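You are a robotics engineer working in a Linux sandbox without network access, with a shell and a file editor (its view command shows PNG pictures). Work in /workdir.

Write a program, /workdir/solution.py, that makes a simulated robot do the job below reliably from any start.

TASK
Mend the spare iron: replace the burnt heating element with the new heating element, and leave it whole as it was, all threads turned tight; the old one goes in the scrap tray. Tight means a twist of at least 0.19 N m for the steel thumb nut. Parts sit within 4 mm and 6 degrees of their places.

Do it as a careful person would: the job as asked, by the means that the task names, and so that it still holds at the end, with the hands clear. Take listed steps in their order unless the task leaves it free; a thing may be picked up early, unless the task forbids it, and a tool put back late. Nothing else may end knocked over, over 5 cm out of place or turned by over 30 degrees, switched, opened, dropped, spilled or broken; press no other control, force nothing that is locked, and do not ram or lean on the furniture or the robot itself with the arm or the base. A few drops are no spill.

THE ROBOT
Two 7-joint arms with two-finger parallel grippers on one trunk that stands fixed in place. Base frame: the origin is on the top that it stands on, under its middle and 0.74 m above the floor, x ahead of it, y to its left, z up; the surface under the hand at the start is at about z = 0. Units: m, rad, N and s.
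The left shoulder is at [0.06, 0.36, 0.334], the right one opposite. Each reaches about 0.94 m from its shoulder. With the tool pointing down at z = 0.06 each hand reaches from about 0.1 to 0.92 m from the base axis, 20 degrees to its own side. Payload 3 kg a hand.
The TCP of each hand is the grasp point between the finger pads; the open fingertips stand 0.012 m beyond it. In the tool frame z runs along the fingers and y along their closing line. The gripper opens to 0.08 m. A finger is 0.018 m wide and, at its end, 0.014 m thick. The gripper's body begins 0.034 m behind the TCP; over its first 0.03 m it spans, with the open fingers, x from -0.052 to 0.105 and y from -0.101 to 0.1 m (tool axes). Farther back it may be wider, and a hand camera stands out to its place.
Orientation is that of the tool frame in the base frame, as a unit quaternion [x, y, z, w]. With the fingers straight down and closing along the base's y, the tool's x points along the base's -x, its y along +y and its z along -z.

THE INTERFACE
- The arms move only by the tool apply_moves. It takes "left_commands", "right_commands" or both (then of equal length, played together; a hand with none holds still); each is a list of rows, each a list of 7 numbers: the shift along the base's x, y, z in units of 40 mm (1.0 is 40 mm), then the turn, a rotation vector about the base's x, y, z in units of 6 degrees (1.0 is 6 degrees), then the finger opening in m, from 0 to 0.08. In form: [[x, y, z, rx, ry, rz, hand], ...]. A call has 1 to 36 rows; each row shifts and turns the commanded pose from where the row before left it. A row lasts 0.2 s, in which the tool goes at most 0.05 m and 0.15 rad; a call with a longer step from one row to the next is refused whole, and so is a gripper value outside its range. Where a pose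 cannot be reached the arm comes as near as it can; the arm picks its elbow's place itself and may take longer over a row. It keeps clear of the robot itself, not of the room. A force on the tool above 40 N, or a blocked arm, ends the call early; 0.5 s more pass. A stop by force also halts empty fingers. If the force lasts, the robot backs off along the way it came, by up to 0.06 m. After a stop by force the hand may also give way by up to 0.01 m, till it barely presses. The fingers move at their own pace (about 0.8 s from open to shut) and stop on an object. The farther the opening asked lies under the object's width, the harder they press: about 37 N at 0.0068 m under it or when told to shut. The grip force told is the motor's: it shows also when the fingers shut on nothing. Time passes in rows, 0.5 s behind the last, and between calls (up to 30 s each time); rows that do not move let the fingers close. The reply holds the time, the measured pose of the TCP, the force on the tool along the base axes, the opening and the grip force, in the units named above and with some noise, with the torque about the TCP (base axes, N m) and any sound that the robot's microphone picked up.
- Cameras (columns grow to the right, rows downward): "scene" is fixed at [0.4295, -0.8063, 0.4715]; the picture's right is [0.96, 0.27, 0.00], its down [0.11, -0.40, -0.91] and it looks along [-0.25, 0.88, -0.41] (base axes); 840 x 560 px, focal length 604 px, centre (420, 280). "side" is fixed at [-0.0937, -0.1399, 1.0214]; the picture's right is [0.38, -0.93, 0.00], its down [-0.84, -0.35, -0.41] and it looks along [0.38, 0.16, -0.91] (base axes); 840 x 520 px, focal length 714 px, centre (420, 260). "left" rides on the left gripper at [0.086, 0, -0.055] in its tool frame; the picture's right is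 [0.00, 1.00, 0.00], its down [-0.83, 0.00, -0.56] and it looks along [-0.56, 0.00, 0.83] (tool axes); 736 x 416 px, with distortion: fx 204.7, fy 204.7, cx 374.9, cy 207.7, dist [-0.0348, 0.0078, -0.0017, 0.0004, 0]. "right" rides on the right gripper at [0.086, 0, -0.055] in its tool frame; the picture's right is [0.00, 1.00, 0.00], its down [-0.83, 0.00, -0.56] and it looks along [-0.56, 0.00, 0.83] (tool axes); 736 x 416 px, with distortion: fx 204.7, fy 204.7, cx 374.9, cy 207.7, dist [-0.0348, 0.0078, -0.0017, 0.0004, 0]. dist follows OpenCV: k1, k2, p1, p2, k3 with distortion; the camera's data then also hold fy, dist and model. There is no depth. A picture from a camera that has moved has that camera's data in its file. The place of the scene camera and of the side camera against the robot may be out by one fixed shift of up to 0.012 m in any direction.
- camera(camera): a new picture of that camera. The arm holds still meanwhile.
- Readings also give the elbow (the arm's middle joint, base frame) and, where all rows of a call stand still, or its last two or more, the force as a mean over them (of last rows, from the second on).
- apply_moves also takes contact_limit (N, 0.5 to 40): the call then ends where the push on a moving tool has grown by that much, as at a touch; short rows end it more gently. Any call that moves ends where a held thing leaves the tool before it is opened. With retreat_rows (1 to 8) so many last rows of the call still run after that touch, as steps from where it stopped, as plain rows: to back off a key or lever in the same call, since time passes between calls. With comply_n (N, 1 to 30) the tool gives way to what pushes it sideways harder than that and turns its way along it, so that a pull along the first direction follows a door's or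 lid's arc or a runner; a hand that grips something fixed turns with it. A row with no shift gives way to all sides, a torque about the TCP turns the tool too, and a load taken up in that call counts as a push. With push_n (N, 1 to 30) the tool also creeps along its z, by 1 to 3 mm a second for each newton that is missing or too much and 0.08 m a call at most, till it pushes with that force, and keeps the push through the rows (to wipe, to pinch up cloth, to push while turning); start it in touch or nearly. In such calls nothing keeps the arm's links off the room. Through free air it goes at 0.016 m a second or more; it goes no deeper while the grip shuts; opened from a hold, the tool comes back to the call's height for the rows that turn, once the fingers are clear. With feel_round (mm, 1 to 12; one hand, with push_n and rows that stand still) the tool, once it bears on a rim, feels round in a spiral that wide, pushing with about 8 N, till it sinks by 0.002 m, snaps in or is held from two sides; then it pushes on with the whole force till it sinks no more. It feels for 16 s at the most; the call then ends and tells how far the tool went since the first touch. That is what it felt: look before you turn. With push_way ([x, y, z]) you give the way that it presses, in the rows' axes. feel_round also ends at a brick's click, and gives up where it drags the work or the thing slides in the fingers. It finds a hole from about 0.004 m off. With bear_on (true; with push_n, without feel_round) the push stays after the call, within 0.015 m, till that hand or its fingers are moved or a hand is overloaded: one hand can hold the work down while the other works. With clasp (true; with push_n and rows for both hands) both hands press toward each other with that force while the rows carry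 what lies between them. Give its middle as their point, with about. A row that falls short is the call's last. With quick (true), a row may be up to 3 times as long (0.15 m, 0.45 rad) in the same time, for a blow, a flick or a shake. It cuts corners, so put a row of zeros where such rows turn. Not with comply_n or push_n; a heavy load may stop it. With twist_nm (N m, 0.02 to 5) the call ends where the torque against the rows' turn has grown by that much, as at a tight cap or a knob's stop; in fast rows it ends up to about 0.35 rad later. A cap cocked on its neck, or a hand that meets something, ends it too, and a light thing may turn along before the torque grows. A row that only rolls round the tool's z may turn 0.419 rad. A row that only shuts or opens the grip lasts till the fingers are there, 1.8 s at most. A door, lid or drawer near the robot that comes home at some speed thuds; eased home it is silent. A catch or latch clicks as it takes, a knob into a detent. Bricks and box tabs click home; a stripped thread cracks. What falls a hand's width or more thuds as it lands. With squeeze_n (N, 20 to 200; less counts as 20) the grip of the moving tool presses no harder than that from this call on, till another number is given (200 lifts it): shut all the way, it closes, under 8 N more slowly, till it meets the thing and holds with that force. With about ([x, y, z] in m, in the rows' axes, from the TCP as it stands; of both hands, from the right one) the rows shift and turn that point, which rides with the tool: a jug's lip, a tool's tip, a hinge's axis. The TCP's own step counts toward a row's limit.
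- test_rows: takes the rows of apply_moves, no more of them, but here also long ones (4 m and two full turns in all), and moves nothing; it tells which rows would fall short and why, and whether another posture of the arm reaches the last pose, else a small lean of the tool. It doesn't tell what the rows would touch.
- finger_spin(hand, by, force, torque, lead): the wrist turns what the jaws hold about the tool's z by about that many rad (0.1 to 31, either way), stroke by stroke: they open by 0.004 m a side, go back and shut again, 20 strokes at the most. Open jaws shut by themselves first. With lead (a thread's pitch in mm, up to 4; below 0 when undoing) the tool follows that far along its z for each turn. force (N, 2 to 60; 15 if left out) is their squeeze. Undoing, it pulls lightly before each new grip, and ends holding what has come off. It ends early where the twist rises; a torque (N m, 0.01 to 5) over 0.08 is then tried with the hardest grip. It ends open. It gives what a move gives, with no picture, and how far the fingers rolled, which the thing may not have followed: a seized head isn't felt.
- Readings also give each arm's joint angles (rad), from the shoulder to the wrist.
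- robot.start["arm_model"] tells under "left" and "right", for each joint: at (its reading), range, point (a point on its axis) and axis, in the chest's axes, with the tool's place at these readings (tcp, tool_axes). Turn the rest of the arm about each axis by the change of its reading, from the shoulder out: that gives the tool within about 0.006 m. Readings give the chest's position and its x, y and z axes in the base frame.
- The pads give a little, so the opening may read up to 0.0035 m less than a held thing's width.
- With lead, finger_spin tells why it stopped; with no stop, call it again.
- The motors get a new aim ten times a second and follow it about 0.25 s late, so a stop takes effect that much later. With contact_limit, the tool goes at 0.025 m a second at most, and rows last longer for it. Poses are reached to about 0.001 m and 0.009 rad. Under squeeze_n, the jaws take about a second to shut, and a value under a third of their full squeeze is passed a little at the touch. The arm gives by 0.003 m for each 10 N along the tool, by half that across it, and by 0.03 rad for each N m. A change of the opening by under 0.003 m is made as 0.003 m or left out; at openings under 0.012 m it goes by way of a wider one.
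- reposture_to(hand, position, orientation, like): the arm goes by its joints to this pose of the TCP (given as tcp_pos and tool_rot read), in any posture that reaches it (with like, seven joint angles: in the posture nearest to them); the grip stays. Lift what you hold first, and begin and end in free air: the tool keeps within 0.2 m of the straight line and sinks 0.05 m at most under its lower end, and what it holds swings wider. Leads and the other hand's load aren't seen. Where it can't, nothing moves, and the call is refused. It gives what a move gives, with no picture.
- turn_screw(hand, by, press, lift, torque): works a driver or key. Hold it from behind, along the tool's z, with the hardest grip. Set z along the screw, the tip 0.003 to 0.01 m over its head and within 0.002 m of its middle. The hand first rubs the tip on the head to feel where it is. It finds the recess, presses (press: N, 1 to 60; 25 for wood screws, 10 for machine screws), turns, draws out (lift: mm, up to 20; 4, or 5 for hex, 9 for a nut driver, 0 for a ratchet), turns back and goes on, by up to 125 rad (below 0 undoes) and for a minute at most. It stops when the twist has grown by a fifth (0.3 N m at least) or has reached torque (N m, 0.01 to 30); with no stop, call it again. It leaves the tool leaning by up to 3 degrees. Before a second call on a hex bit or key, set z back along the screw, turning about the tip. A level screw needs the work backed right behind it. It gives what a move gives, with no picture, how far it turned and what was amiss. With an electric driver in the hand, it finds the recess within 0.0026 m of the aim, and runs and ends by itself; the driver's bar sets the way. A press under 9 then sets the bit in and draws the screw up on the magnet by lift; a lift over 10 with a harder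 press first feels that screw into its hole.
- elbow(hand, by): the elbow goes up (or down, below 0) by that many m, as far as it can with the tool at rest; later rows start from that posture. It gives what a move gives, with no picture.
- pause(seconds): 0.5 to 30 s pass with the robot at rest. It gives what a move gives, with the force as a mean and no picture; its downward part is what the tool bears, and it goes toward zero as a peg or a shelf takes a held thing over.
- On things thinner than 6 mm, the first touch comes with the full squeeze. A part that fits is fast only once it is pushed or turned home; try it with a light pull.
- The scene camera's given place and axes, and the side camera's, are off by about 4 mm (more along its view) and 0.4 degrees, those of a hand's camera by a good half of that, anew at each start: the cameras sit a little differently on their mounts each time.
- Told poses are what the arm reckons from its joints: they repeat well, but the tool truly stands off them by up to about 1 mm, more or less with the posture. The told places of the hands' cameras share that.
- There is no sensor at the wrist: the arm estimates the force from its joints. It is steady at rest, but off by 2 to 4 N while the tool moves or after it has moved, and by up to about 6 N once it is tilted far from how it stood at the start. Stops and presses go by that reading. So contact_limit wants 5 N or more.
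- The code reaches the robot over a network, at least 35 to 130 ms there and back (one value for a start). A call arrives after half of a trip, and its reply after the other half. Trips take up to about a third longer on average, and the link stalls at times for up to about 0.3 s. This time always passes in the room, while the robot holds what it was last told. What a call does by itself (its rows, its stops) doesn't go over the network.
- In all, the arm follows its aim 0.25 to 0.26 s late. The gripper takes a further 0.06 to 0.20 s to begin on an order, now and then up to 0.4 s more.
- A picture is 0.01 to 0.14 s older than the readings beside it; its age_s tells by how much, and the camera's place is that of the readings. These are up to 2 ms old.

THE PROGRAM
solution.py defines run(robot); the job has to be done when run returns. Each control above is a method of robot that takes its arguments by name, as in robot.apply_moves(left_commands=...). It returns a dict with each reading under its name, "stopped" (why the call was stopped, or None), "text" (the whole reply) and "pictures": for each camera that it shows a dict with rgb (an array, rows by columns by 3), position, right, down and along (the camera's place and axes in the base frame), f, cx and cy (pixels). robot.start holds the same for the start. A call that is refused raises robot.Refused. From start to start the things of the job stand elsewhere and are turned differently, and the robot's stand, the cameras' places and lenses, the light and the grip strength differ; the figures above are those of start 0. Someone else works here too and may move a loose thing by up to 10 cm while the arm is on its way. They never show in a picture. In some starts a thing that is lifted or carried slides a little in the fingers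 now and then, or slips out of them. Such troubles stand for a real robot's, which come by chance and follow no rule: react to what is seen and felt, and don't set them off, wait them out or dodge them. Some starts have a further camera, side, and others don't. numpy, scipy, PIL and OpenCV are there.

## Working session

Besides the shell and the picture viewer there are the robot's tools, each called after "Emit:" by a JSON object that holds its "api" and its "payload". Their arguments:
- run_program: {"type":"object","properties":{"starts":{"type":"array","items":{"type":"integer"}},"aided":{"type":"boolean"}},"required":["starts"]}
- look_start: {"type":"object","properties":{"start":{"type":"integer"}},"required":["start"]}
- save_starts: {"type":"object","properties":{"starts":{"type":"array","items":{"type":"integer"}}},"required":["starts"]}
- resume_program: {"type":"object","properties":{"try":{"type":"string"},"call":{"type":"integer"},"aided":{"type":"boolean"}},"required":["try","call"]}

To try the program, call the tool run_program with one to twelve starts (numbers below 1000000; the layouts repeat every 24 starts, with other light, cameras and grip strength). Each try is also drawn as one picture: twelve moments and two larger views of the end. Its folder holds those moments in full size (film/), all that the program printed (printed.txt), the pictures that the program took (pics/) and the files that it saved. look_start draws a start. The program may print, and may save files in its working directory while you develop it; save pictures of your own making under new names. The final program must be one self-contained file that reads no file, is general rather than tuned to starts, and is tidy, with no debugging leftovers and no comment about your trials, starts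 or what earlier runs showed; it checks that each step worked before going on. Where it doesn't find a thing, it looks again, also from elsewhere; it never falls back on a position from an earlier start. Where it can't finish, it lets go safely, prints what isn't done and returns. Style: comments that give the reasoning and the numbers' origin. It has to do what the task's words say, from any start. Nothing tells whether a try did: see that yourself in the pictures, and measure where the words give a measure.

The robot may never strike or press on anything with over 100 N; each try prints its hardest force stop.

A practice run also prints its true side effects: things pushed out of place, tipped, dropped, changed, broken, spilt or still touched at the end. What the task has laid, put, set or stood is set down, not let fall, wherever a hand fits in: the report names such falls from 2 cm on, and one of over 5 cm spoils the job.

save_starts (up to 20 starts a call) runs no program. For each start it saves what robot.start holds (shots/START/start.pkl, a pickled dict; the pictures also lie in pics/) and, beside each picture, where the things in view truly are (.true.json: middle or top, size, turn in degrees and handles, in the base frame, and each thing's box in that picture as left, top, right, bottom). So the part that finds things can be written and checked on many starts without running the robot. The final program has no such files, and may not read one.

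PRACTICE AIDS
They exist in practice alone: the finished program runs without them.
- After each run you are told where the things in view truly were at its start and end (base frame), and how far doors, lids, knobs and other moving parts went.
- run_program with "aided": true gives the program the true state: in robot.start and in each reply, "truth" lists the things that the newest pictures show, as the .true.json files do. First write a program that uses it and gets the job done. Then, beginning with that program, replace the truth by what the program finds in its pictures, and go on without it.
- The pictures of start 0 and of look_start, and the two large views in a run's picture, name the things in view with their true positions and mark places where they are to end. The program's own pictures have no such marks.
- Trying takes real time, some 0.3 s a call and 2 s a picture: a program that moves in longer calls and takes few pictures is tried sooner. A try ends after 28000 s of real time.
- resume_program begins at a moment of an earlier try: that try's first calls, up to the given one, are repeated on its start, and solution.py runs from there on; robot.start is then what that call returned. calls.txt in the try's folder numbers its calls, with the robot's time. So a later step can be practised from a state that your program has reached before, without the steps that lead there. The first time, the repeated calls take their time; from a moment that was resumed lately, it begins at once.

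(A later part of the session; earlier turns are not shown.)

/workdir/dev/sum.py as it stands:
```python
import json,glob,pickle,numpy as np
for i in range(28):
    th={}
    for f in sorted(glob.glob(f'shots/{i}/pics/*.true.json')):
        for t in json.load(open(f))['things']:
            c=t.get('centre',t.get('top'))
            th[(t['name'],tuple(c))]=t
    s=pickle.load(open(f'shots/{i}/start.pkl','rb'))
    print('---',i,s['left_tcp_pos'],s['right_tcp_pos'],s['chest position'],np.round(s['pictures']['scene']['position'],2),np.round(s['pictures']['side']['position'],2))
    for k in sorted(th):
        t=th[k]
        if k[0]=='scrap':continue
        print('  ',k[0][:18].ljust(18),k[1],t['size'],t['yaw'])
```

```bash
cd /workdir; sed -i "s/t\['size'\],t\['yaw'\]/t.get('size'),t.get('yaw'), '' if 'size' in t else t/" dev/sum.py; python3 dev/sum.py | grep -v -e "^   iron cover" | head -260
```

```text
--- 0 [0.3971, 0.1032, 0.3725] [0.4184, -0.2459, 0.3867] [-0.0001, 0.0001, 0.334] [ 0.43 -0.81  0.47] [-0.09 -0.14  1.02]
   heating element    (0.257, -0.294, 0.019) [0.166, 0.076, 0.026] 140.0 
   iron handle        (0.235, -0.041, 0.089) [0.135, 0.055, 0.074] -90.0 
   repair mat         (0.235, -0.05, 0.008) [0.26, 0.155, 0.015] -90.0 
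   scrap tray         (0.274, 0.247, 0.015) [0.22, 0.13, 0.03] -108.0 
   spare iron leaflet (0.516, -0.062, 0.133) [0.42, 0.193, 0.265] -89.0 
   spare iron sole    (0.235, -0.05, 0.074) [0.222, 0.12, 0.133] -90.0 
   spare part board   (0.291, -0.321, 0.004) [0.2, 0.11, 0.008] -92.0 
   steel thumb nut    (0.235, -0.09, 0.134) [0.026, 0.025, 0.017] -90.0 
   steel thumb nut    (0.235, 0.008, 0.134) [0.026, 0.025, 0.017] -90.0 
--- 1 [0.4073, 0.0513, 0.3408] [0.4111, -0.375, 0.3072] [0.0, 0.0001, 0.334] [-0.36  0.53  0.5 ] [-0.01 -0.69  0.8 ]
   heating element    (0.334, -0.34, 0.019) [0.166, 0.076, 0.026] -74.0 
   iron handle        (0.235, -0.091, 0.089) [0.135, 0.055, 0.074] -90.0 
   olive t-shirt      (0.373, -0.596, 0.049) None None {'name': 'olive t-shirt', 'centre': [0.373, -0.596, 0.049], 'corners': [[0.289, -0.533, 0.095], [0.31, -0.68, 0.01], [0.507, -0.667, 0.015], [0.464, -0.515, 0.008]], 'top_z': 0.138, 'own_corners': [[0.39, -0.675, 0.006], [0.361, -0.58, 0.005], [0.481, -0.667, 0.017], [0.317, -0.66, 0.005]], 'lies_open': 0.11, 'neck': [0.41, -0.513, 0.011], 'box': [597, 449, 793, 520]}
   pressing cloth     (0.168, -0.613, 0.023) None None {'name': 'pressing cloth', 'centre': [0.168, -0.613, 0.023], 'corners': [[0.079, -0.554, 0.029], [0.123, -0.707, 0.025], [0.22, -0.686, 0.01], [0.213, -0.539, 0.03]], 'top_z': 0.069, 'own_corners': [[0.121, -0.691, 0.026], [0.22, -0.686, 0.01], [0.213, -0.539, 0.03], [0.079, -0.554, 0.029]], 'lies_open': 0.31}
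   repair mat         (0.235, -0.1, 0.008) [0.26, 0.155, 0.015] -90.0 
   scrap tray         (0.246, 0.166, 0.015) [0.22, 0.13, 0.03] -86.0 
   spare iron leaflet (0.527, -0.103, 0.133) [0.42, 0.193, 0.265] -90.0 
   spare iron sole    (0.235, -0.1, 0.074) [0.222, 0.12, 0.133] -90.0 
   spare part board   (0.302, -0.354, 0.004) [0.2, 0.11, 0.008] -87.0 
   steel thumb nut    (0.235, -0.14, 0.134) [0.026, 0.025, 0.017] -90.0 
   steel thumb nut    (0.235, -0.042, 0.134) [0.026, 0.025, 0.017] -90.0 
   tee tub            (0.39, -0.595, 0.04) [0.2, 0.29, 0.08] -90.0 
--- 2 [0.4653, 0.1374, 0.3987] [0.4793, -0.2417, 0.3507] [0.0, 0.0001, 0.334] [0.05 0.85 0.38] [ 0.08 -0.68  0.76]
   heating element    (0.346, -0.301, 0.019) [0.166, 0.076, 0.026] 67.0 
   iron handle        (0.285, -0.041, 0.089) [0.135, 0.055, 0.074] -90.0 
   olive t-shirt      (0.422, -0.546, 0.049) None None {'name': 'olive t-shirt', 'centre': [0.422, -0.546, 0.049], 'corners': [[0.339, -0.483, 0.095], [0.359, -0.63, 0.01], [0.557, -0.617, 0.015], [0.514, -0.465, 0.008]], 'top_z': 0.138, 'own_corners': [[0.44, -0.625, 0.006], [0.411, -0.53, 0.005], [0.531, -0.617, 0.017], [0.366, -0.61, 0.005]], 'lies_open': 0.11, 'neck': [0.46, -0.463, 0.011], 'box': [585, 479, 722, 520]}
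   repair mat         (0.285, -0.05, 0.008) [0.26, 0.155, 0.015] -90.0 
   scrap tray         (0.343, 0.261, 0.015) [0.22, 0.13, 0.03] -111.0 
   spare iron leaflet (0.585, -0.05, 0.133) [0.42, 0.193, 0.265] -90.0 
   spare iron sole    (0.285, -0.05, 0.074) [0.222, 0.12, 0.133] -90.0 
   spare part board   (0.322, -0.309, 0.004) [0.2, 0.11, 0.008] -98.0 
   steel thumb nut    (0.285, -0.09, 0.134) [0.026, 0.025, 0.017] -90.0 
   steel thumb nut    (0.285, 0.008, 0.134) [0.026, 0.025, 0.017] -90.0 
   tee tub            (0.44, -0.545, 0.04) [0.2, 0.29, 0.08] -90.0 
--- 3 [0.4051, 0.0688, 0.3591] [0.427, -0.3611, 0.3835] [-0.0001, 0.0001, 0.334] [0.53 0.67 0.53] [-0.13  0.31  0.92]
   heating element    (0.251, -0.38, 0.019) [0.166, 0.076, 0.026] -107.0 
   iron handle        (0.235, -0.091, 0.089) [0.135, 0.055, 0.074] -90.0 
   olive t-shirt      (0.373, -0.596, 0.049) None None {'name': 'olive t-shirt', 'centre': [0.373, -0.596, 0.049], 'corners': [[0.289, -0.533, 0.095], [0.31, -0.68, 0.01], [0.507, -0.667, 0.015], [0.464, -0.515, 0.008]], 'top_z': 0.138, 'own_corners': [[0.39, -0.675, 0.006], [0.361, -0.58, 0.005], [0.481, -0.667, 0.017], [0.317, -0.66, 0.005]], 'lies_open': 0.11, 'neck': [0.41, -0.513, 0.011], 'box': [509, 116, 604, 191]}
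   repair mat         (0.235, -0.1, 0.008) [0.26, 0.155, 0.015] -90.0 
   scrap tray         (0.29, 0.199, 0.015) [0.22, 0.13, 0.03] -89.0 
   spare iron leaflet (0.527, -0.061, 0.133) [0.42, 0.193, 0.265] -91.0 
   spare iron sole    (0.235, -0.1, 0.074) [0.222, 0.12, 0.133] -90.0 
   spare part board   (0.31, -0.357, 0.004) [0.2, 0.11, 0.008] -81.0 
   steel thumb nut    (0.235, -0.14, 0.134) [0.026, 0.025, 0.017] -90.0 
   steel thumb nut    (0.235, -0.042, 0.134) [0.026, 0.025, 0.017] -90.0 
   tee tub            (0.39, -0.595, 0.04) [0.2, 0.29, 0.08] -90.0 
--- 4 [0.4626, 0.1467, 0.3244] [0.4017, -0.2728, 0.3861] [-0.0001, -0.0001, 0.3341] [-0.09  0.01  0.88] [0.31 0.71 0.65]
   heating element    (0.272, -0.273, 0.019) [0.166, 0.076, 0.026] -160.0 
   iron handle        (0.235, -0.041, 0.089) [0.135, 0.055, 0.074] -90.0 
   olive t-shirt      (0.373, -0.546, 0.049) None None {'name': 'olive t-shirt', 'centre': [0.373, -0.546, 0.049], 'corners': [[0.289, -0.483, 0.095], [0.31, -0.63, 0.01], [0.507, -0.617, 0.015], [0.464, -0.465, 0.008]], 'top_z': 0.138, 'own_corners': [[0.39, -0.625, 0.006], [0.361, -0.53, 0.005], [0.481, -0.617, 0.017], [0.317, -0.61, 0.005]], 'lies_open': 0.11, 'neck': [0.41, -0.463, 0.011], 'box': [251, 90, 352, 144]}
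   repair mat         (0.235, -0.05, 0.008) [0.26, 0.155, 0.015] -90.0 
   scrap tray         (0.263, 0.222, 0.015) [0.22, 0.13, 0.03] -85.0 
   spare iron leaflet (0.512, 0.009, 0.133) [0.42, 0.193, 0.265] -85.0 
   spare iron sole    (0.235, -0.05, 0.074) [0.222, 0.12, 0.133] -90.0 
   spare part board   (0.304, -0.317, 0.004) [0.2, 0.11, 0.008] -89.0 
   steel thumb nut    (0.235, -0.09, 0.134) [0.026, 0.025, 0.017] -90.0 
   steel thumb nut    (0.235, 0.008, 0.134) [0.026, 0.025, 0.017] -90.0 
--- 5 [0.5295, 0.1248, 0.3111] [0.573, -0.3519, 0.3611] [-0.0002, -0.0, 0.3339] [ 0.   -0.88  0.35] [0.19 0.92 0.88]
   heating element    (0.352, -0.385, 0.019) [0.166, 0.076, 0.026] -88.0 
   iron handle        (0.335, -0.091, 0.089) [0.135, 0.055, 0.074] -90.0 
   olive t-shirt      (0.472, -0.596, 0.049) None None {'name': 'olive t-shirt', 'centre': [0.472, -0.596, 0.049], 'corners': [[0.389, -0.533, 0.095], [0.409, -0.68, 0.01], [0.607, -0.667, 0.015], [0.564, -0.515, 0.008]], 'top_z': 0.138, 'own_corners': [[0.49, -0.675, 0.006], [0.461, -0.58, 0.005], [0.581, -0.667, 0.017], [0.416, -0.66, 0.005]], 'lies_open': 0.11, 'neck': [0.51, -0.513, 0.011], 'box': [341, 88, 433, 140]}
   repair mat         (0.335, -0.1, 0.008) [0.26, 0.155, 0.015] -90.0 
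   scrap tray         (0.396, 0.179, 0.015) [0.22, 0.13, 0.03] -84.0 
   spare iron leaflet (0.597, -0.071, 0.133) [0.42, 0.193, 0.265] -89.0 
   spare iron sole    (0.335, -0.1, 0.074) [0.222, 0.12, 0.133] -90.0 
   spare part board   (0.398, -0.357, 0.004) [0.2, 0.11, 0.008] -79.0 
   steel thumb nut    (0.335, -0.14, 0.134) [0.026, 0.025, 0.017] -90.0 
   steel thumb nut    (0.335, -0.042, 0.134) [0.026, 0.025, 0.017] -90.0 
   tee tub            (0.49, -0.595, 0.04) [0.2, 0.29, 0.08] -90.0 
--- 6 [0.5796, 0.2162, 0.329] [0.4339, -0.2185, 0.3556] [-0.0001, 0.0, 0.334] [0.03 0.73 0.55] [-0.01 -0.77  1.06]
   heating element    (0.331, -0.306, 0.016) [0.166, 0.076, 0.026] -177.0 
   iron handle        (0.335, -0.041, 0.089) [0.135, 0.055, 0.074] -90.0 
   olive t-shirt      (0.473, -0.546, 0.049) None None {'name': 'olive t-shirt', 'centre': [0.473, -0.546, 0.049], 'corners': [[0.389, -0.483, 0.095], [0.41, -0.63, 0.01], [0.607, -0.617, 0.015], [0.564, -0.465, 0.008]], 'top_z': 0.138, 'own_corners': [[0.49, -0.625, 0.006], [0.461, -0.53, 0.005], [0.581, -0.617, 0.017], [0.417, -0.61, 0.005]], 'lies_open': 0.11, 'neck': [0.51, -0.463, 0.011], 'box': [604, 460, 752, 520]}
   repair mat         (0.335, -0.05, 0.008) [0.26, 0.155, 0.015] -90.0 
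   scrap tray         (0.381, 0.261, 0.015) [0.22, 0.13, 0.03] -96.0 
   spare iron leaflet (0.605, -0.067, 0.133) [0.42, 0.193, 0.265] -90.0 
   spare iron sole    (0.335, -0.05, 0.074) [0.222, 0.12, 0.133] -90.0 
   spare part board   (0.425, -0.305, 0.004) [0.2, 0.11, 0.008] -94.0 
   steel thumb nut    (0.335, -0.09, 0.134) [0.026, 0.025, 0.017] -90.0 
   steel thumb nut    (0.335, 0.008, 0.134) [0.026, 0.025, 0.017] -90.0 
--- 7 [0.4101, -0.0123, 0.3834] [0.3276, -0.4316, 0.3213] [0.0, 0.0001, 0.334] [ 0.03 -0.95  0.43] [-0.61  0.59  0.8 ]
   cloth dish         (0.17, -0.67, 0.013) [0.15, 0.135, 0.025] -90.0 
   heating element    (0.226, -0.447, 0.019) [0.166, 0.076, 0.026] -175.0 
   iron handle        (0.235, -0.141, 0.089) [0.135, 0.055, 0.074] -90.0 
   olive t-shirt      (0.373, -0.646, 0.049) None None {'name': 'olive t-shirt', 'centre': [0.373, -0.646, 0.049], 'corners': [[0.289, -0.583, 0.095], [0.31, -0.73, 0.01], [0.507, -0.717, 0.015], [0.464, -0.565, 0.008]], 'top_z': 0.138, 'own_corners': [[0.39, -0.725, 0.006], [0.361, -0.63, 0.005], [0.481, -0.717, 0.017], [0.317, -0.71, 0.005]], 'lies_open': 0.11, 'neck': [0.41, -0.563, 0.011], 'box': [494, 179, 534, 227]}
   pressing cloth     (0.168, -0.663, 0.023) None None {'name': 'pressing cloth', 'centre': [0.168, -0.663, 0.023], 'corners': [[0.079, -0.604, 0.029], [0.123, -0.757, 0.025], [0.22, -0.736, 0.01], [0.213, -0.589, 0.03]], 'top_z': 0.069, 'own_corners': [[0.121, -0.741, 0.026], [0.22, -0.736, 0.01], [0.213, -0.589, 0.03], [0.079, -0.604, 0.029]], 'lies_open': 0.31, 'box': [587, 232, 636, 270]}
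   repair mat         (0.235, -0.15, 0.008) [0.26, 0.155, 0.015] -90.0 
   scrap tray         (0.347, 0.156, 0.015) [0.22, 0.13, 0.03] -91.0 
   spare iron leaflet (0.505, -0.214, 0.133) [0.42, 0.193, 0.265] -87.0 
   spare iron sole    (0.235, -0.15, 0.074) [0.222, 0.12, 0.133] -90.0 
   spare part board   (0.253, -0.412, 0.004) [0.2, 0.11, 0.008] -83.0 
   steel thumb nut    (0.235, -0.19, 0.134) [0.026, 0.025, 0.017] -90.0 
   steel thumb nut    (0.235, -0.092, 0.134) [0.026, 0.025, 0.017] -90.0 
   tee tub            (0.39, -0.645, 0.04) [0.2, 0.29, 0.08] -90.0 
--- 8 [0.4107, -0.001, 0.2985] [0.443, -0.4561, 0.3878] [0.0001, -0.0002, 0.334] [ 0.43 -0.93  0.46] [-0.03 -0.05  1.1 ]
   heating element    (0.234, -0.344, 0.019) [0.166, 0.076, 0.026] -151.0 
   iron handle        (0.235, -0.091, 0.089) [0.135, 0.055, 0.074] -90.0 
   olive t-shirt      (0.373, -0.596, 0.049) None None {'name': 'olive t-shirt', 'centre': [0.373, -0.596, 0.049], 'corners': [[0.289, -0.533, 0.095], [0.31, -0.68, 0.01], [0.507, -0.667, 0.015], [0.464, -0.515, 0.008]], 'top_z': 0.138, 'own_corners': [[0.39, -0.675, 0.006], [0.361, -0.58, 0.005], [0.481, -0.667, 0.017], [0.317, -0.66, 0.005]], 'lies_open': 0.11, 'neck': [0.41, -0.513, 0.011], 'box': [704, 98, 833, 236]}
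   repair mat         (0.235, -0.1, 0.008) [0.26, 0.155, 0.015] -90.0 
   scrap tray         (0.268, 0.196, 0.015) [0.22, 0.13, 0.03] -79.0 
   spare iron leaflet (0.5, -0.114, 0.133) [0.42, 0.193, 0.265] -90.0 
   spare iron sole    (0.235, -0.1, 0.074) [0.222, 0.12, 0.133] -90.0 
   spare part board   (0.297, -0.358, 0.004) [0.2, 0.11, 0.008] -79.0 
   steel thumb nut    (0.235, -0.14, 0.134) [0.026, 0.025, 0.017] -90.0 
   steel thumb nut    (0.235, -0.042, 0.134) [0.026, 0.025, 0.017] -90.0 
   tee tub            (0.39, -0.595, 0.04) [0.2, 0.29, 0.08] -90.0 
--- 9 [0.408, 0.0448, 0.3823] [0.4605, -0.3181, 0.3105] [0.0002, -0.0, 0.3341] [0.46 0.72 0.52] [-0.07 -0.11  0.99]
   heating element    (0.309, -0.298, 0.019) [0.166, 0.076, 0.026] -176.0 
   iron handle        (0.235, -0.091, 0.089) [0.135, 0.055, 0.074] -90.0 
   olive t-shirt      (0.373, -0.596, 0.049) None None {'name': 'olive t-shirt', 'centre': [0.373, -0.596, 0.049], 'corners': [[0.289, -0.533, 0.095], [0.31, -0.68, 0.01], [0.507, -0.667, 0.015], [0.464, -0.515, 0.008]], 'top_z': 0.138, 'own_corners': [[0.39, -0.675, 0.006], [0.361, -0.58, 0.005], [0.481, -0.667, 0.017], [0.317, -0.66, 0.005]], 'lies_open': 0.11, 'neck': [0.41, -0.513, 0.011], 'box': [748, 212, 840, 339]}
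   repair mat         (0.235, -0.1, 0.008) [0.26, 0.155, 0.015] -90.0 
   scrap tray         (0.279, 0.185, 0.015) [0.22, 0.13, 0.03] -89.0 
   spare iron leaflet (0.512, -0.187, 0.133) [0.42, 0.193, 0.265] -91.0 
   spare iron sole    (0.235, -0.1, 0.074) [0.222, 0.12, 0.133] -90.0 
   spare part board   (0.315, -0.36, 0.004) [0.2, 0.11, 0.008] -90.0 
   steel thumb nut    (0.235, -0.14, 0.134) [0.026, 0.025, 0.017] -90.0 
   steel thumb nut    (0.235, -0.042, 0.134) [0.026, 0.025, 0.017] -90.0 
   tee tub            (0.39, -0.595, 0.04) [0.2, 0.29, 0.08] -90.0 
--- 10 [0.4095, 0.0338, 0.3283] [0.439, -0.3483, 0.386] [0.0002, 0.0001, 0.3341] [0.24 0.77 0.55] [-0.07 -0.23  1.01]
   heating element    (0.378, -0.287, 0.016) [0.166, 0.076, 0.026] -86.0 
   iron handle        (0.235, -0.091, 0.089) [0.135, 0.055, 0.074] -90.0 
   olive t-shirt      (0.373, -0.596, 0.049) None None {'name': 'olive t-shirt', 'centre': [0.373, -0.596, 0.049], 'corners': [[0.289, -0.533, 0.095], [0.31, -0.68, 0.01], [0.507, -0.667, 0.015], [0.464, -0.515, 0.008]], 'top_z': 0.138, 'own_corners': [[0.39, -0.675, 0.006], [0.361, -0.58, 0.005], [0.481, -0.667, 0.017], [0.317, -0.66, 0.005]], 'lies_open': 0.11, 'neck': [0.41, -0.513, 0.011]}
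   repair mat         (0.235, -0.1, 0.008) [0.26, 0.155, 0.015] -90.0 
   scrap tray         (0.316, 0.186, 0.015) [0.22, 0.13, 0.03] -105.0 
   spare iron leaflet (0.535, -0.1, 0.133) [0.42, 0.193, 0.265] -90.0 
   spare iron sole    (0.235, -0.1, 0.074) [0.222, 0.12, 0.133] -90.0 
   spare part board   (0.315, -0.36, 0.004) [0.2, 0.11, 0.008] -90.0 
   steel thumb nut    (0.235, -0.14, 0.134) [0.026, 0.025, 0.017] -90.0 
   steel thumb nut    (0.235, -0.042, 0.134) [0.026, 0.025, 0.017] -90.0 
   tee tub            (0.39, -0.595, 0.04) [0.2, 0.29, 0.08] -90.0 
--- 11 [0.41, 0.0213, 0.3848] [0.4935, -0.4314, 0.3313] [0.0, -0.0, 0.334] [-0.36  0.55  0.48] [-0.08 -0.02  1.05]
   heating element    (0.281, -0.391, 0.019) [0.166, 0.076, 0.026] -164.0 
   iron handle        (0.235, -0.091, 0.089) [0.135, 0.055, 0.074] -90.0 
   olive t-shirt      (0.373, -0.596, 0.049) None None {'name': 'olive t-shirt', 'centre': [0.373, -0.596, 0.049], 'corners': [[0.289, -0.533, 0.095], [0.31, -0.68, 0.01], [0.507, -0.667, 0.015], [0.464, -0.515, 0.008]], 'top_z': 0.138, 'own_corners': [[0.39, -0.675, 0.006], [0.361, -0.58, 0.005], [0.481, -0.667, 0.017], [0.317, -0.66, 0.005]], 'lies_open': 0.11, 'neck': [0.41, -0.513, 0.011], 'box': [661, 146, 788, 271]}
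   repair mat         (0.235, -0.1, 0.008) [0.26, 0.155, 0.015] -90.0 
   scrap tray         (0.304, 0.215, 0.015) [0.22, 0.13, 0.03] -89.0 
   spare iron leaflet (0.505, -0.101, 0.133) [0.42, 0.193, 0.265] -91.0 
   spare iron sole    (0.235, -0.1, 0.074) [0.222, 0.12, 0.133] -90.0 
   spare part board   (0.286, -0.354, 0.004) [0.2, 0.11, 0.008] -88.0 
   steel thumb nut    (0.235, -0.14, 0.134) [0.026, 0.025, 0.017] -90.0 
   steel thumb nut    (0.235, -0.042, 0.134) [0.026, 0.025, 0.017] -90.0 
   tee tub            (0.39, -0.595, 0.04) [0.2, 0.29, 0.08] -90.0 
--- 12 [0.3984, 0.0996, 0.405] [0.412, -0.256, 0.3911] [-0.0002, 0.0001, 0.334] [ 0.04 -0.89  0.35] [-0.31  0.42  0.81]
   heating element    (0.278, -0.325, 0.019) [0.166, 0.076, 0.026] -56.0 
   iron handle        (0.235, -0.041, 0.089) [0.135, 0.055, 0.074] -90.0 
   olive t-shirt      (0.373, -0.546, 0.049) None None {'name': 'olive t-shirt', 'centre': [0.373, -0.546, 0.049], 'corners': [[0.289, -0.483, 0.095], [0.31, -0.63, 0.01], [0.507, -0.617, 0.015], [0.464, -0.465, 0.008]], 'top_z': 0.138, 'own_corners': [[0.39, -0.625, 0.006], [0.361, -0.53, 0.005], [0.481, -0.617, 0.017], [0.317, -0.61, 0.005]], 'lies_open': 0.11, 'neck': [0.41, -0.463, 0.011], 'box': [427, 165, 530, 243]}
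   scrap tray         (0.325, 0.269, 0.015) [0.22, 0.13, 0.03] -101.0 
   spare iron leaflet (0.502, -0.138, 0.133) [0.42, 0.193, 0.265] -87.0 
   spare iron sole    (0.235, -0.05, 0.074) [0.222, 0.12, 0.133] -90.0 
   spare part board   (0.303, -0.308, 0.004) [0.2, 0.11, 0.008] -97.0 
   steel thumb nut    (0.235, -0.09, 0.134) [0.026, 0.025, 0.017] -90.0 
   steel thumb nut    (0.235, 0.008, 0.134) [0.026, 0.025, 0.017] -90.0 
--- 13 [0.4027, 0.0808, 0.3726] [0.4313, -0.2222, 0.315] [0.0, -0.0, 0.334] [ 0.3  -0.8   0.55] [-0.1  -0.16  1.  ]
   heating element    (0.246, -0.296, 0.019) [0.166, 0.076, 0.026] -99.0 
   iron handle        (0.235, -0.041, 0.089) [0.135, 0.055, 0.074] -90.0 
   olive t-shirt      (0.373, -0.546, 0.049) None None {'name': 'olive t-shirt', 'centre': [0.373, -0.546, 0.049], 'corners': [[0.289, -0.483, 0.095], [0.31, -0.63, 0.01], [0.507, -0.617, 0.015], [0.464, -0.465, 0.008]], 'top_z': 0.138, 'own_corners': [[0.39, -0.625, 0.006], [0.361, -0.53, 0.005], [0.481, -0.617, 0.017], [0.317, -0.61, 0.005]], 'lies_open': 0.11, 'neck': [0.41, -0.463, 0.011], 'box': [768, 347, 840, 479]}
   repair mat         (0.235, -0.05, 0.008) [0.26, 0.155, 0.015] -90.0 
   scrap tray         (0.267, 0.233, 0.015) [0.22, 0.13, 0.03] -105.0 
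   spare iron leaflet (0.515, -0.05, 0.133) [0.42, 0.193, 0.265] -94.0 
   spare iron sole    (0.235, -0.05, 0.074) [0.222, 0.12, 0.133] -90.0 
   spare part board   (0.296, -0.311, 0.004) [0.2, 0.11, 0.008] -94.0 
   steel thumb nut    (0.235, -0.09, 0.134) [0.026, 0.025, 0.017] -90.0 
   steel thumb nut    (0.235, 0.008, 0.134) [0.026, 0.025, 0.017] -90.0 
   tee tub            (0.39, -0.545, 0.04) [0.2, 0.29, 0.08] -90.0 
--- 14 [0.4737, 0.1046, 0.3307] [0.397, -0.279, 0.3796] [0.0002, -0.0001, 0.334] [ 0.07 -0.87  0.38] [0.21 0.62 0.79]
   heating element    (0.348, -0.326, 0.023) [0.166, 0.076, 0.026] -26.0 
   iron handle        (0.285, -0.091, 0.089) [0.135, 0.055, 0.074] -90.0 
   repair mat         (0.285, -0.1, 0.008) [0.26, 0.155, 0.015] -90.0 
   scrap tray         (0.332, 0.21, 0.015) [0.22, 0.13, 0.03] -80.0 
   spare iron leaflet (0.562, -0.114, 0.133) [0.42, 0.193, 0.265] -89.0 
   spare iron sole    (0.285, -0.1, 0.074) [0.222, 0.12, 0.133] -90.0 
   spare part board   (0.376, -0.365, 0.004) [0.2, 0.11, 0.008] -91.0 
   steel thumb nut    (0.285, -0.14, 0.134) [0.026, 0.025, 0.017] -90.0 
   steel thumb nut    (0.285, -0.042, 0.134) [0.026, 0.025, 0.017] -90.0 
--- 15 [0.4488, 0.1852, 0.3533] [0.415, -0.2518, 0.3771] [-0.0001, -0.0001, 0.3341] [-0.34  0.62  0.37] [ 0.03 -0.67  0.69]
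   heating element    (0.27, -0.302, 0.019) [0.166, 0.076, 0.026] 165.0 
   iron handle        (0.285, -0.041, 0.089) [0.135, 0.055, 0.074] -90.0 
   olive t-shirt      (0.423, -0.546, 0.049) None None {'name': 'olive t-shirt', 'centre': [0.423, -0.546, 0.049], 'corners': [[0.339, -0.483, 0.095], [0.36, -0.63, 0.01], [0.557, -0.617, 0.015], [0.514, -0.465, 0.008]], 'top_z': 0.138, 'own_corners': [[0.44, -0.625, 0.006], [0.411, -0.53, 0.005], [0.531, -0.617, 0.017], [0.367, -0.61, 0.005]], 'lies_open': 0.11, 'neck': [0.46, -0.463, 0.011], 'box': [650, 491, 770, 520]}
   repair mat         (0.285, -0.05, 0.008) [0.26, 0.155, 0.015] -90.0 
   scrap tray         (0.327, 0.27, 0.015) [0.22, 0.13, 0.03] -92.0 
   spare iron leaflet (0.563, -0.096, 0.133) [0.42, 0.193, 0.265] -91.0 
   spare iron sole    (0.285, -0.05, 0.074) [0.222, 0.12, 0.133] -90.0 
   spare part board   (0.302, -0.312, 0.004) [0.2, 0.11, 0.008] -108.0 
   steel thumb nut    (0.285, -0.09, 0.134) [0.026, 0.025, 0.017] -90.0 
   steel thumb nut    (0.285, 0.008, 0.134) [0.026, 0.025, 0.017] -90.0 
--- 16 [0.5268, 0.1385, 0.3274] [0.5833, -0.3476, 0.3089] [0.0, -0.0001, 0.3341] [0.   1.12 0.62] [-0.03 -0.65  0.68]
   heating element    (0.32, -0.266, 0.019) [0.166, 0.076, 0.026] -163.0 
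   iron handle        (0.335, -0.041, 0.089) [0.135, 0.055, 0.074] -90.0 
   olive t-shirt      (0.472, -0.546, 0.049) None None {'name': 'olive t-shirt', 'centre': [0.472, -0.546, 0.049], 'corners': [[0.389, -0.483, 0.095], [0.409, -0.63, 0.01], [0.607, -0.617, 0.015], [0.564, -0.465, 0.008]], 'top_z': 0.138, 'own_corners': [[0.49, -0.625, 0.006], [0.461, -0.53, 0.005], [0.581, -0.617, 0.017], [0.416, -0.61, 0.005]], 'lies_open': 0.11, 'neck': [0.51, -0.463, 0.011], 'box': [592, 425, 807, 520]}
   repair mat         (0.335, -0.05, 0.008) [0.26, 0.155, 0.015] -90.0 
   scrap tray         (0.401, 0.241, 0.015) [0.22, 0.13, 0.03] -77.0 
   spare iron leaflet (0.616, -0.045, 0.133) [0.42, 0.193, 0.265] -94.0 
   spare iron sole    (0.335, -0.05, 0.074) [0.222, 0.12, 0.133] -90.0 
   spare part board   (0.411, -0.305, 0.004) [0.2, 0.11, 0.008] -84.0 
   steel thumb nut    (0.335, -0.09, 0.134) [0.026, 0.025, 0.017] -90.0 
   steel thumb nut    (0.335, 0.008, 0.134) [0.026, 0.025, 0.017] -90.0 
   tee tub            (0.49, -0.545, 0.04) [0.2, 0.29, 0.08] -90.0 
--- 17 [0.4558, 0.1658, 0.3494] [0.4696, -0.283, 0.3076] [0.0001, 0.0, 0.334] [ 0.18 -0.81  0.41] [ 0.04 -0.13  1.03]
   heating element    (0.337, -0.26, 0.019) [0.166, 0.076, 0.026] -164.0 
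   iron handle        (0.285, -0.041, 0.089) [0.135, 0.055, 0.074] -90.0 
   olive t-shirt      (0.422, -0.546, 0.049) None None {'name': 'olive t-shirt', 'centre': [0.422, -0.546, 0.049], 'corners': [[0.339, -0.483, 0.095], [0.359, -0.63, 0.01], [0.557, -0.617, 0.015], [0.514, -0.465, 0.008]], 'top_z': 0.138, 'own_corners': [[0.44, -0.625, 0.006], [0.411, -0.53, 0.005], [0.531, -0.617, 0.017], [0.366, -0.61, 0.005]], 'lies_open': 0.11, 'neck': [0.46, -0.463, 0.011]}
   repair mat         (0.285, -0.05, 0.008) [0.26, 0.155, 0.015] -90.0 
   scrap tray         (0.355, 0.269, 0.015) [0.22, 0.13, 0.03] -88.0 
   spare iron leaflet (0.562, -0.026, 0.133) [0.42, 0.193, 0.265] -92.0 
   spare iron sole    (0.285, -0.05, 0.074) [0.222, 0.12, 0.133] -90.0 
   spare part board   (0.362, -0.309, 0.004) [0.2, 0.11, 0.008] -86.0 
   steel thumb nut    (0.285, -0.09, 0.134) [0.026, 0.025, 0.017] -90.0 
   steel thumb nut    (0.285, 0.008, 0.134) [0.026, 0.025, 0.017] -90.0 
   tee tub            (0.44, -0.545, 0.04) [0.2, 0.29, 0.08] -90.0 
--- 18 [0.5082, 0.2325, 0.3084] [0.4527, -0.173, 0.3627] [0.0001, -0.0001, 0.3342] [-0.17  1.17  0.46] [ 0.1  -0.7   0.64]
   heating element    (0.382, -0.284, 0.017) [0.166, 0.076, 0.026] -180.0 
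   iron handle        (0.335, 0.009, 0.089) [0.135, 0.055, 0.074] -90.0 
   olive t-shirt      (0.472, -0.496, 0.049) None None {'name': 'olive t-shirt', 'centre': [0.472, -0.496, 0.049], 'corners': [[0.389, -0.433, 0.095], [0.41, -0.58, 0.01], [0.607, -0.567, 0.015], [0.564, -0.415, 0.008]], 'top_z': 0.138, 'own_corners': [[0.49, -0.575, 0.006], [0.461, -0.48, 0.005], [0.581, -0.567, 0.017], [0.416, -0.56, 0.005]], 'lies_open': 0.11, 'neck': [0.51, -0.413, 0.011], 'box': [633, 470, 780, 520]}
   repair mat         (0.335, 0.0, 0.008) [0.26, 0.155, 0.015] -90.0 
   scrap tray         (0.387, 0.322, 0.015) [0.22, 0.13, 0.03] -95.0 
   spare iron leaflet (0.594, 0.073, 0.133) [0.42, 0.193, 0.265] -90.0 
   spare iron sole    (0.335, 0.0, 0.074) [0.222, 0.12, 0.133] -90.0 
   spare part board   (0.476, -0.26, 0.004) [0.2, 0.11, 0.008] -94.0 
   steel thumb nut    (0.335, -0.04, 0.134) [0.026, 0.025, 0.017] -90.0 
   steel thumb nut    (0.335, 0.058, 0.134) [0.026, 0.025, 0.017] -90.0 
--- 19 [0.4628, 0.1444, 0.3655] [0.4206, -0.2417, 0.3768] [0.0001, -0.0, 0.334] [ 0.43 -0.76  0.51] [-0.15 -0.88  0.94]
   heating element    (0.335, -0.264, 0.019) [0.166, 0.076, 0.026] 172.0 
   iron handle        (0.235, -0.041, 0.089) [0.135, 0.055, 0.074] -90.0 
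   olive t-shirt      (0.373, -0.546, 0.049) None None {'name': 'olive t-shirt', 'centre': [0.373, -0.546, 0.049], 'corners': [[0.289, -0.483, 0.095], [0.31, -0.63, 0.01], [0.507, -0.617, 0.015], [0.464, -0.465, 0.008]], 'top_z': 0.138, 'own_corners': [[0.39, -0.625, 0.006], [0.361, -0.53, 0.005], [0.481, -0.617, 0.017], [0.317, -0.61, 0.005]], 'lies_open': 0.11, 'neck': [0.41, -0.463, 0.011], 'box': [532, 452, 692, 520]}
   scrap tray         (0.274, 0.255, 0.015) [0.22, 0.13, 0.03] -88.0 
   spare iron leaflet (0.535, -0.05, 0.133) [0.42, 0.193, 0.265] -90.0 
   spare part board   (0.317, -0.311, 0.004) [0.2, 0.11, 0.008] -87.0 
   steel thumb nut    (0.235, -0.09, 0.134) [0.026, 0.025, 0.017] -90.0 
   steel thumb nut    (0.235, 0.008, 0.134) [0.026, 0.025, 0.017] -90.0 
--- 20 [0.4777, 0.0847, 0.3325] [0.4367, -0.3472, 0.3399] [-0.0001, -0.0002, 0.3341] [ 0.09 -0.87  0.53] [-0.19  0.39  0.77]
   heating element    (0.274, -0.383, 0.017) [0.166, 0.076, 0.026] 155.0 
   iron handle        (0.285, -0.091, 0.089) [0.135, 0.055, 0.074] -90.0 
   olive t-shirt      (0.423, -0.596, 0.049) None None {'name': 'olive t-shirt', 'centre': [0.423, -0.596, 0.049], 'corners': [[0.339, -0.533, 0.095], [0.36, -0.68, 0.01], [0.557, -0.667, 0.015], [0.514, -0.515, 0.008]], 'top_z': 0.138, 'own_corners': [[0.44, -0.675, 0.006], [0.411, -0.58, 0.005], [0.531, -0.667, 0.017], [0.367, -0.66, 0.005]], 'lies_open': 0.11, 'neck': [0.46, -0.513, 0.011], 'box': [478, 137, 591, 216]}
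   repair mat         (0.285, -0.1, 0.008) [0.26, 0.155, 0.015] -90.0 
   scrap tray         (0.368, 0.173, 0.015) [0.22, 0.13, 0.03] -94.0 
   spare iron leaflet (0.573, -0.125, 0.133) [0.42, 0.193, 0.265] -87.0 
   spare iron sole    (0.285, -0.1, 0.074) [0.222, 0.12, 0.133] -90.0 
   spare part board   (0.365, -0.36, 0.004) [0.2, 0.11, 0.008] -90.0 
   steel thumb nut    (0.285, -0.14, 0.134) [0.026, 0.025, 0.017] -90.0 
   steel thumb nut    (0.285, -0.042, 0.134) [0.026, 0.025, 0.017] -90.0 
   tee tub            (0.44, -0.595, 0.04) [0.2, 0.29, 0.08] -90.0 
--- 21 [0.4584, 0.1604, 0.3148] [0.4359, -0.2121, 0.3468] [-0.0001, 0.0003, 0.334] [0.5  0.75 0.45] [-0.14 -0.38  0.82]
   heating element    (0.238, -0.253, 0.019) [0.166, 0.076, 0.026] -178.0 
   iron handle        (0.235, -0.041, 0.089) [0.135, 0.055, 0.074] -90.0 
   olive t-shirt      (0.372, -0.546, 0.049) None None {'name': 'olive t-shirt', 'centre': [0.372, -0.546, 0.049], 'corners': [[0.289, -0.483, 0.095], [0.309, -0.63, 0.01], [0.507, -0.617, 0.015], [0.464, -0.465, 0.008]], 'top_z': 0.138, 'own_corners': [[0.39, -0.625, 0.006], [0.361, -0.53, 0.005], [0.481, -0.617, 0.017], [0.316, -0.61, 0.005]], 'lies_open': 0.11, 'neck': [0.41, -0.463, 0.011]}
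   repair mat         (0.235, -0.05, 0.008) [0.26, 0.155, 0.015] -90.0 
   scrap tray         (0.273, 0.218, 0.015) [0.22, 0.13, 0.03] -82.0 
   spare iron leaflet (0.51, -0.067, 0.133) [0.42, 0.193, 0.265] -86.0 
   spare iron sole    (0.235, -0.05, 0.074) [0.222, 0.12, 0.133] -90.0 
   spare part board   (0.32, -0.3, 0.004) [0.2, 0.11, 0.008] -86.0 
   steel thumb nut    (0.235, -0.09, 0.134) [0.026, 0.025, 0.017] -90.0 
   steel thumb nut    (0.235, 0.008, 0.134) [0.026, 0.025, 0.017] -90.0 
--- 22 [0.4784, 0.0802, 0.3823] [0.3931, -0.2837, 0.4016] [-0.0001, -0.0, 0.3341] [-0.01 -0.93  0.42] [-0.14 -0.85  1.13]
   heating element    (0.357, -0.408, 0.019) [0.166, 0.076, 0.026] 156.0 
   iron handle        (0.285, -0.091, 0.089) [0.135, 0.055, 0.074] -90.0 
   scrap tray         (0.347, 0.203, 0.015) [0.22, 0.13, 0.03] -84.0 
   spare iron leaflet (0.573, -0.166, 0.133) [0.42, 0.193, 0.265] -87.0 
   spare iron sole    (0.285, -0.1, 0.074) [0.222, 0.12, 0.133] -90.0 
   spare part board   (0.36, -0.365, 0.004) [0.2, 0.11, 0.008] -82.0 
```

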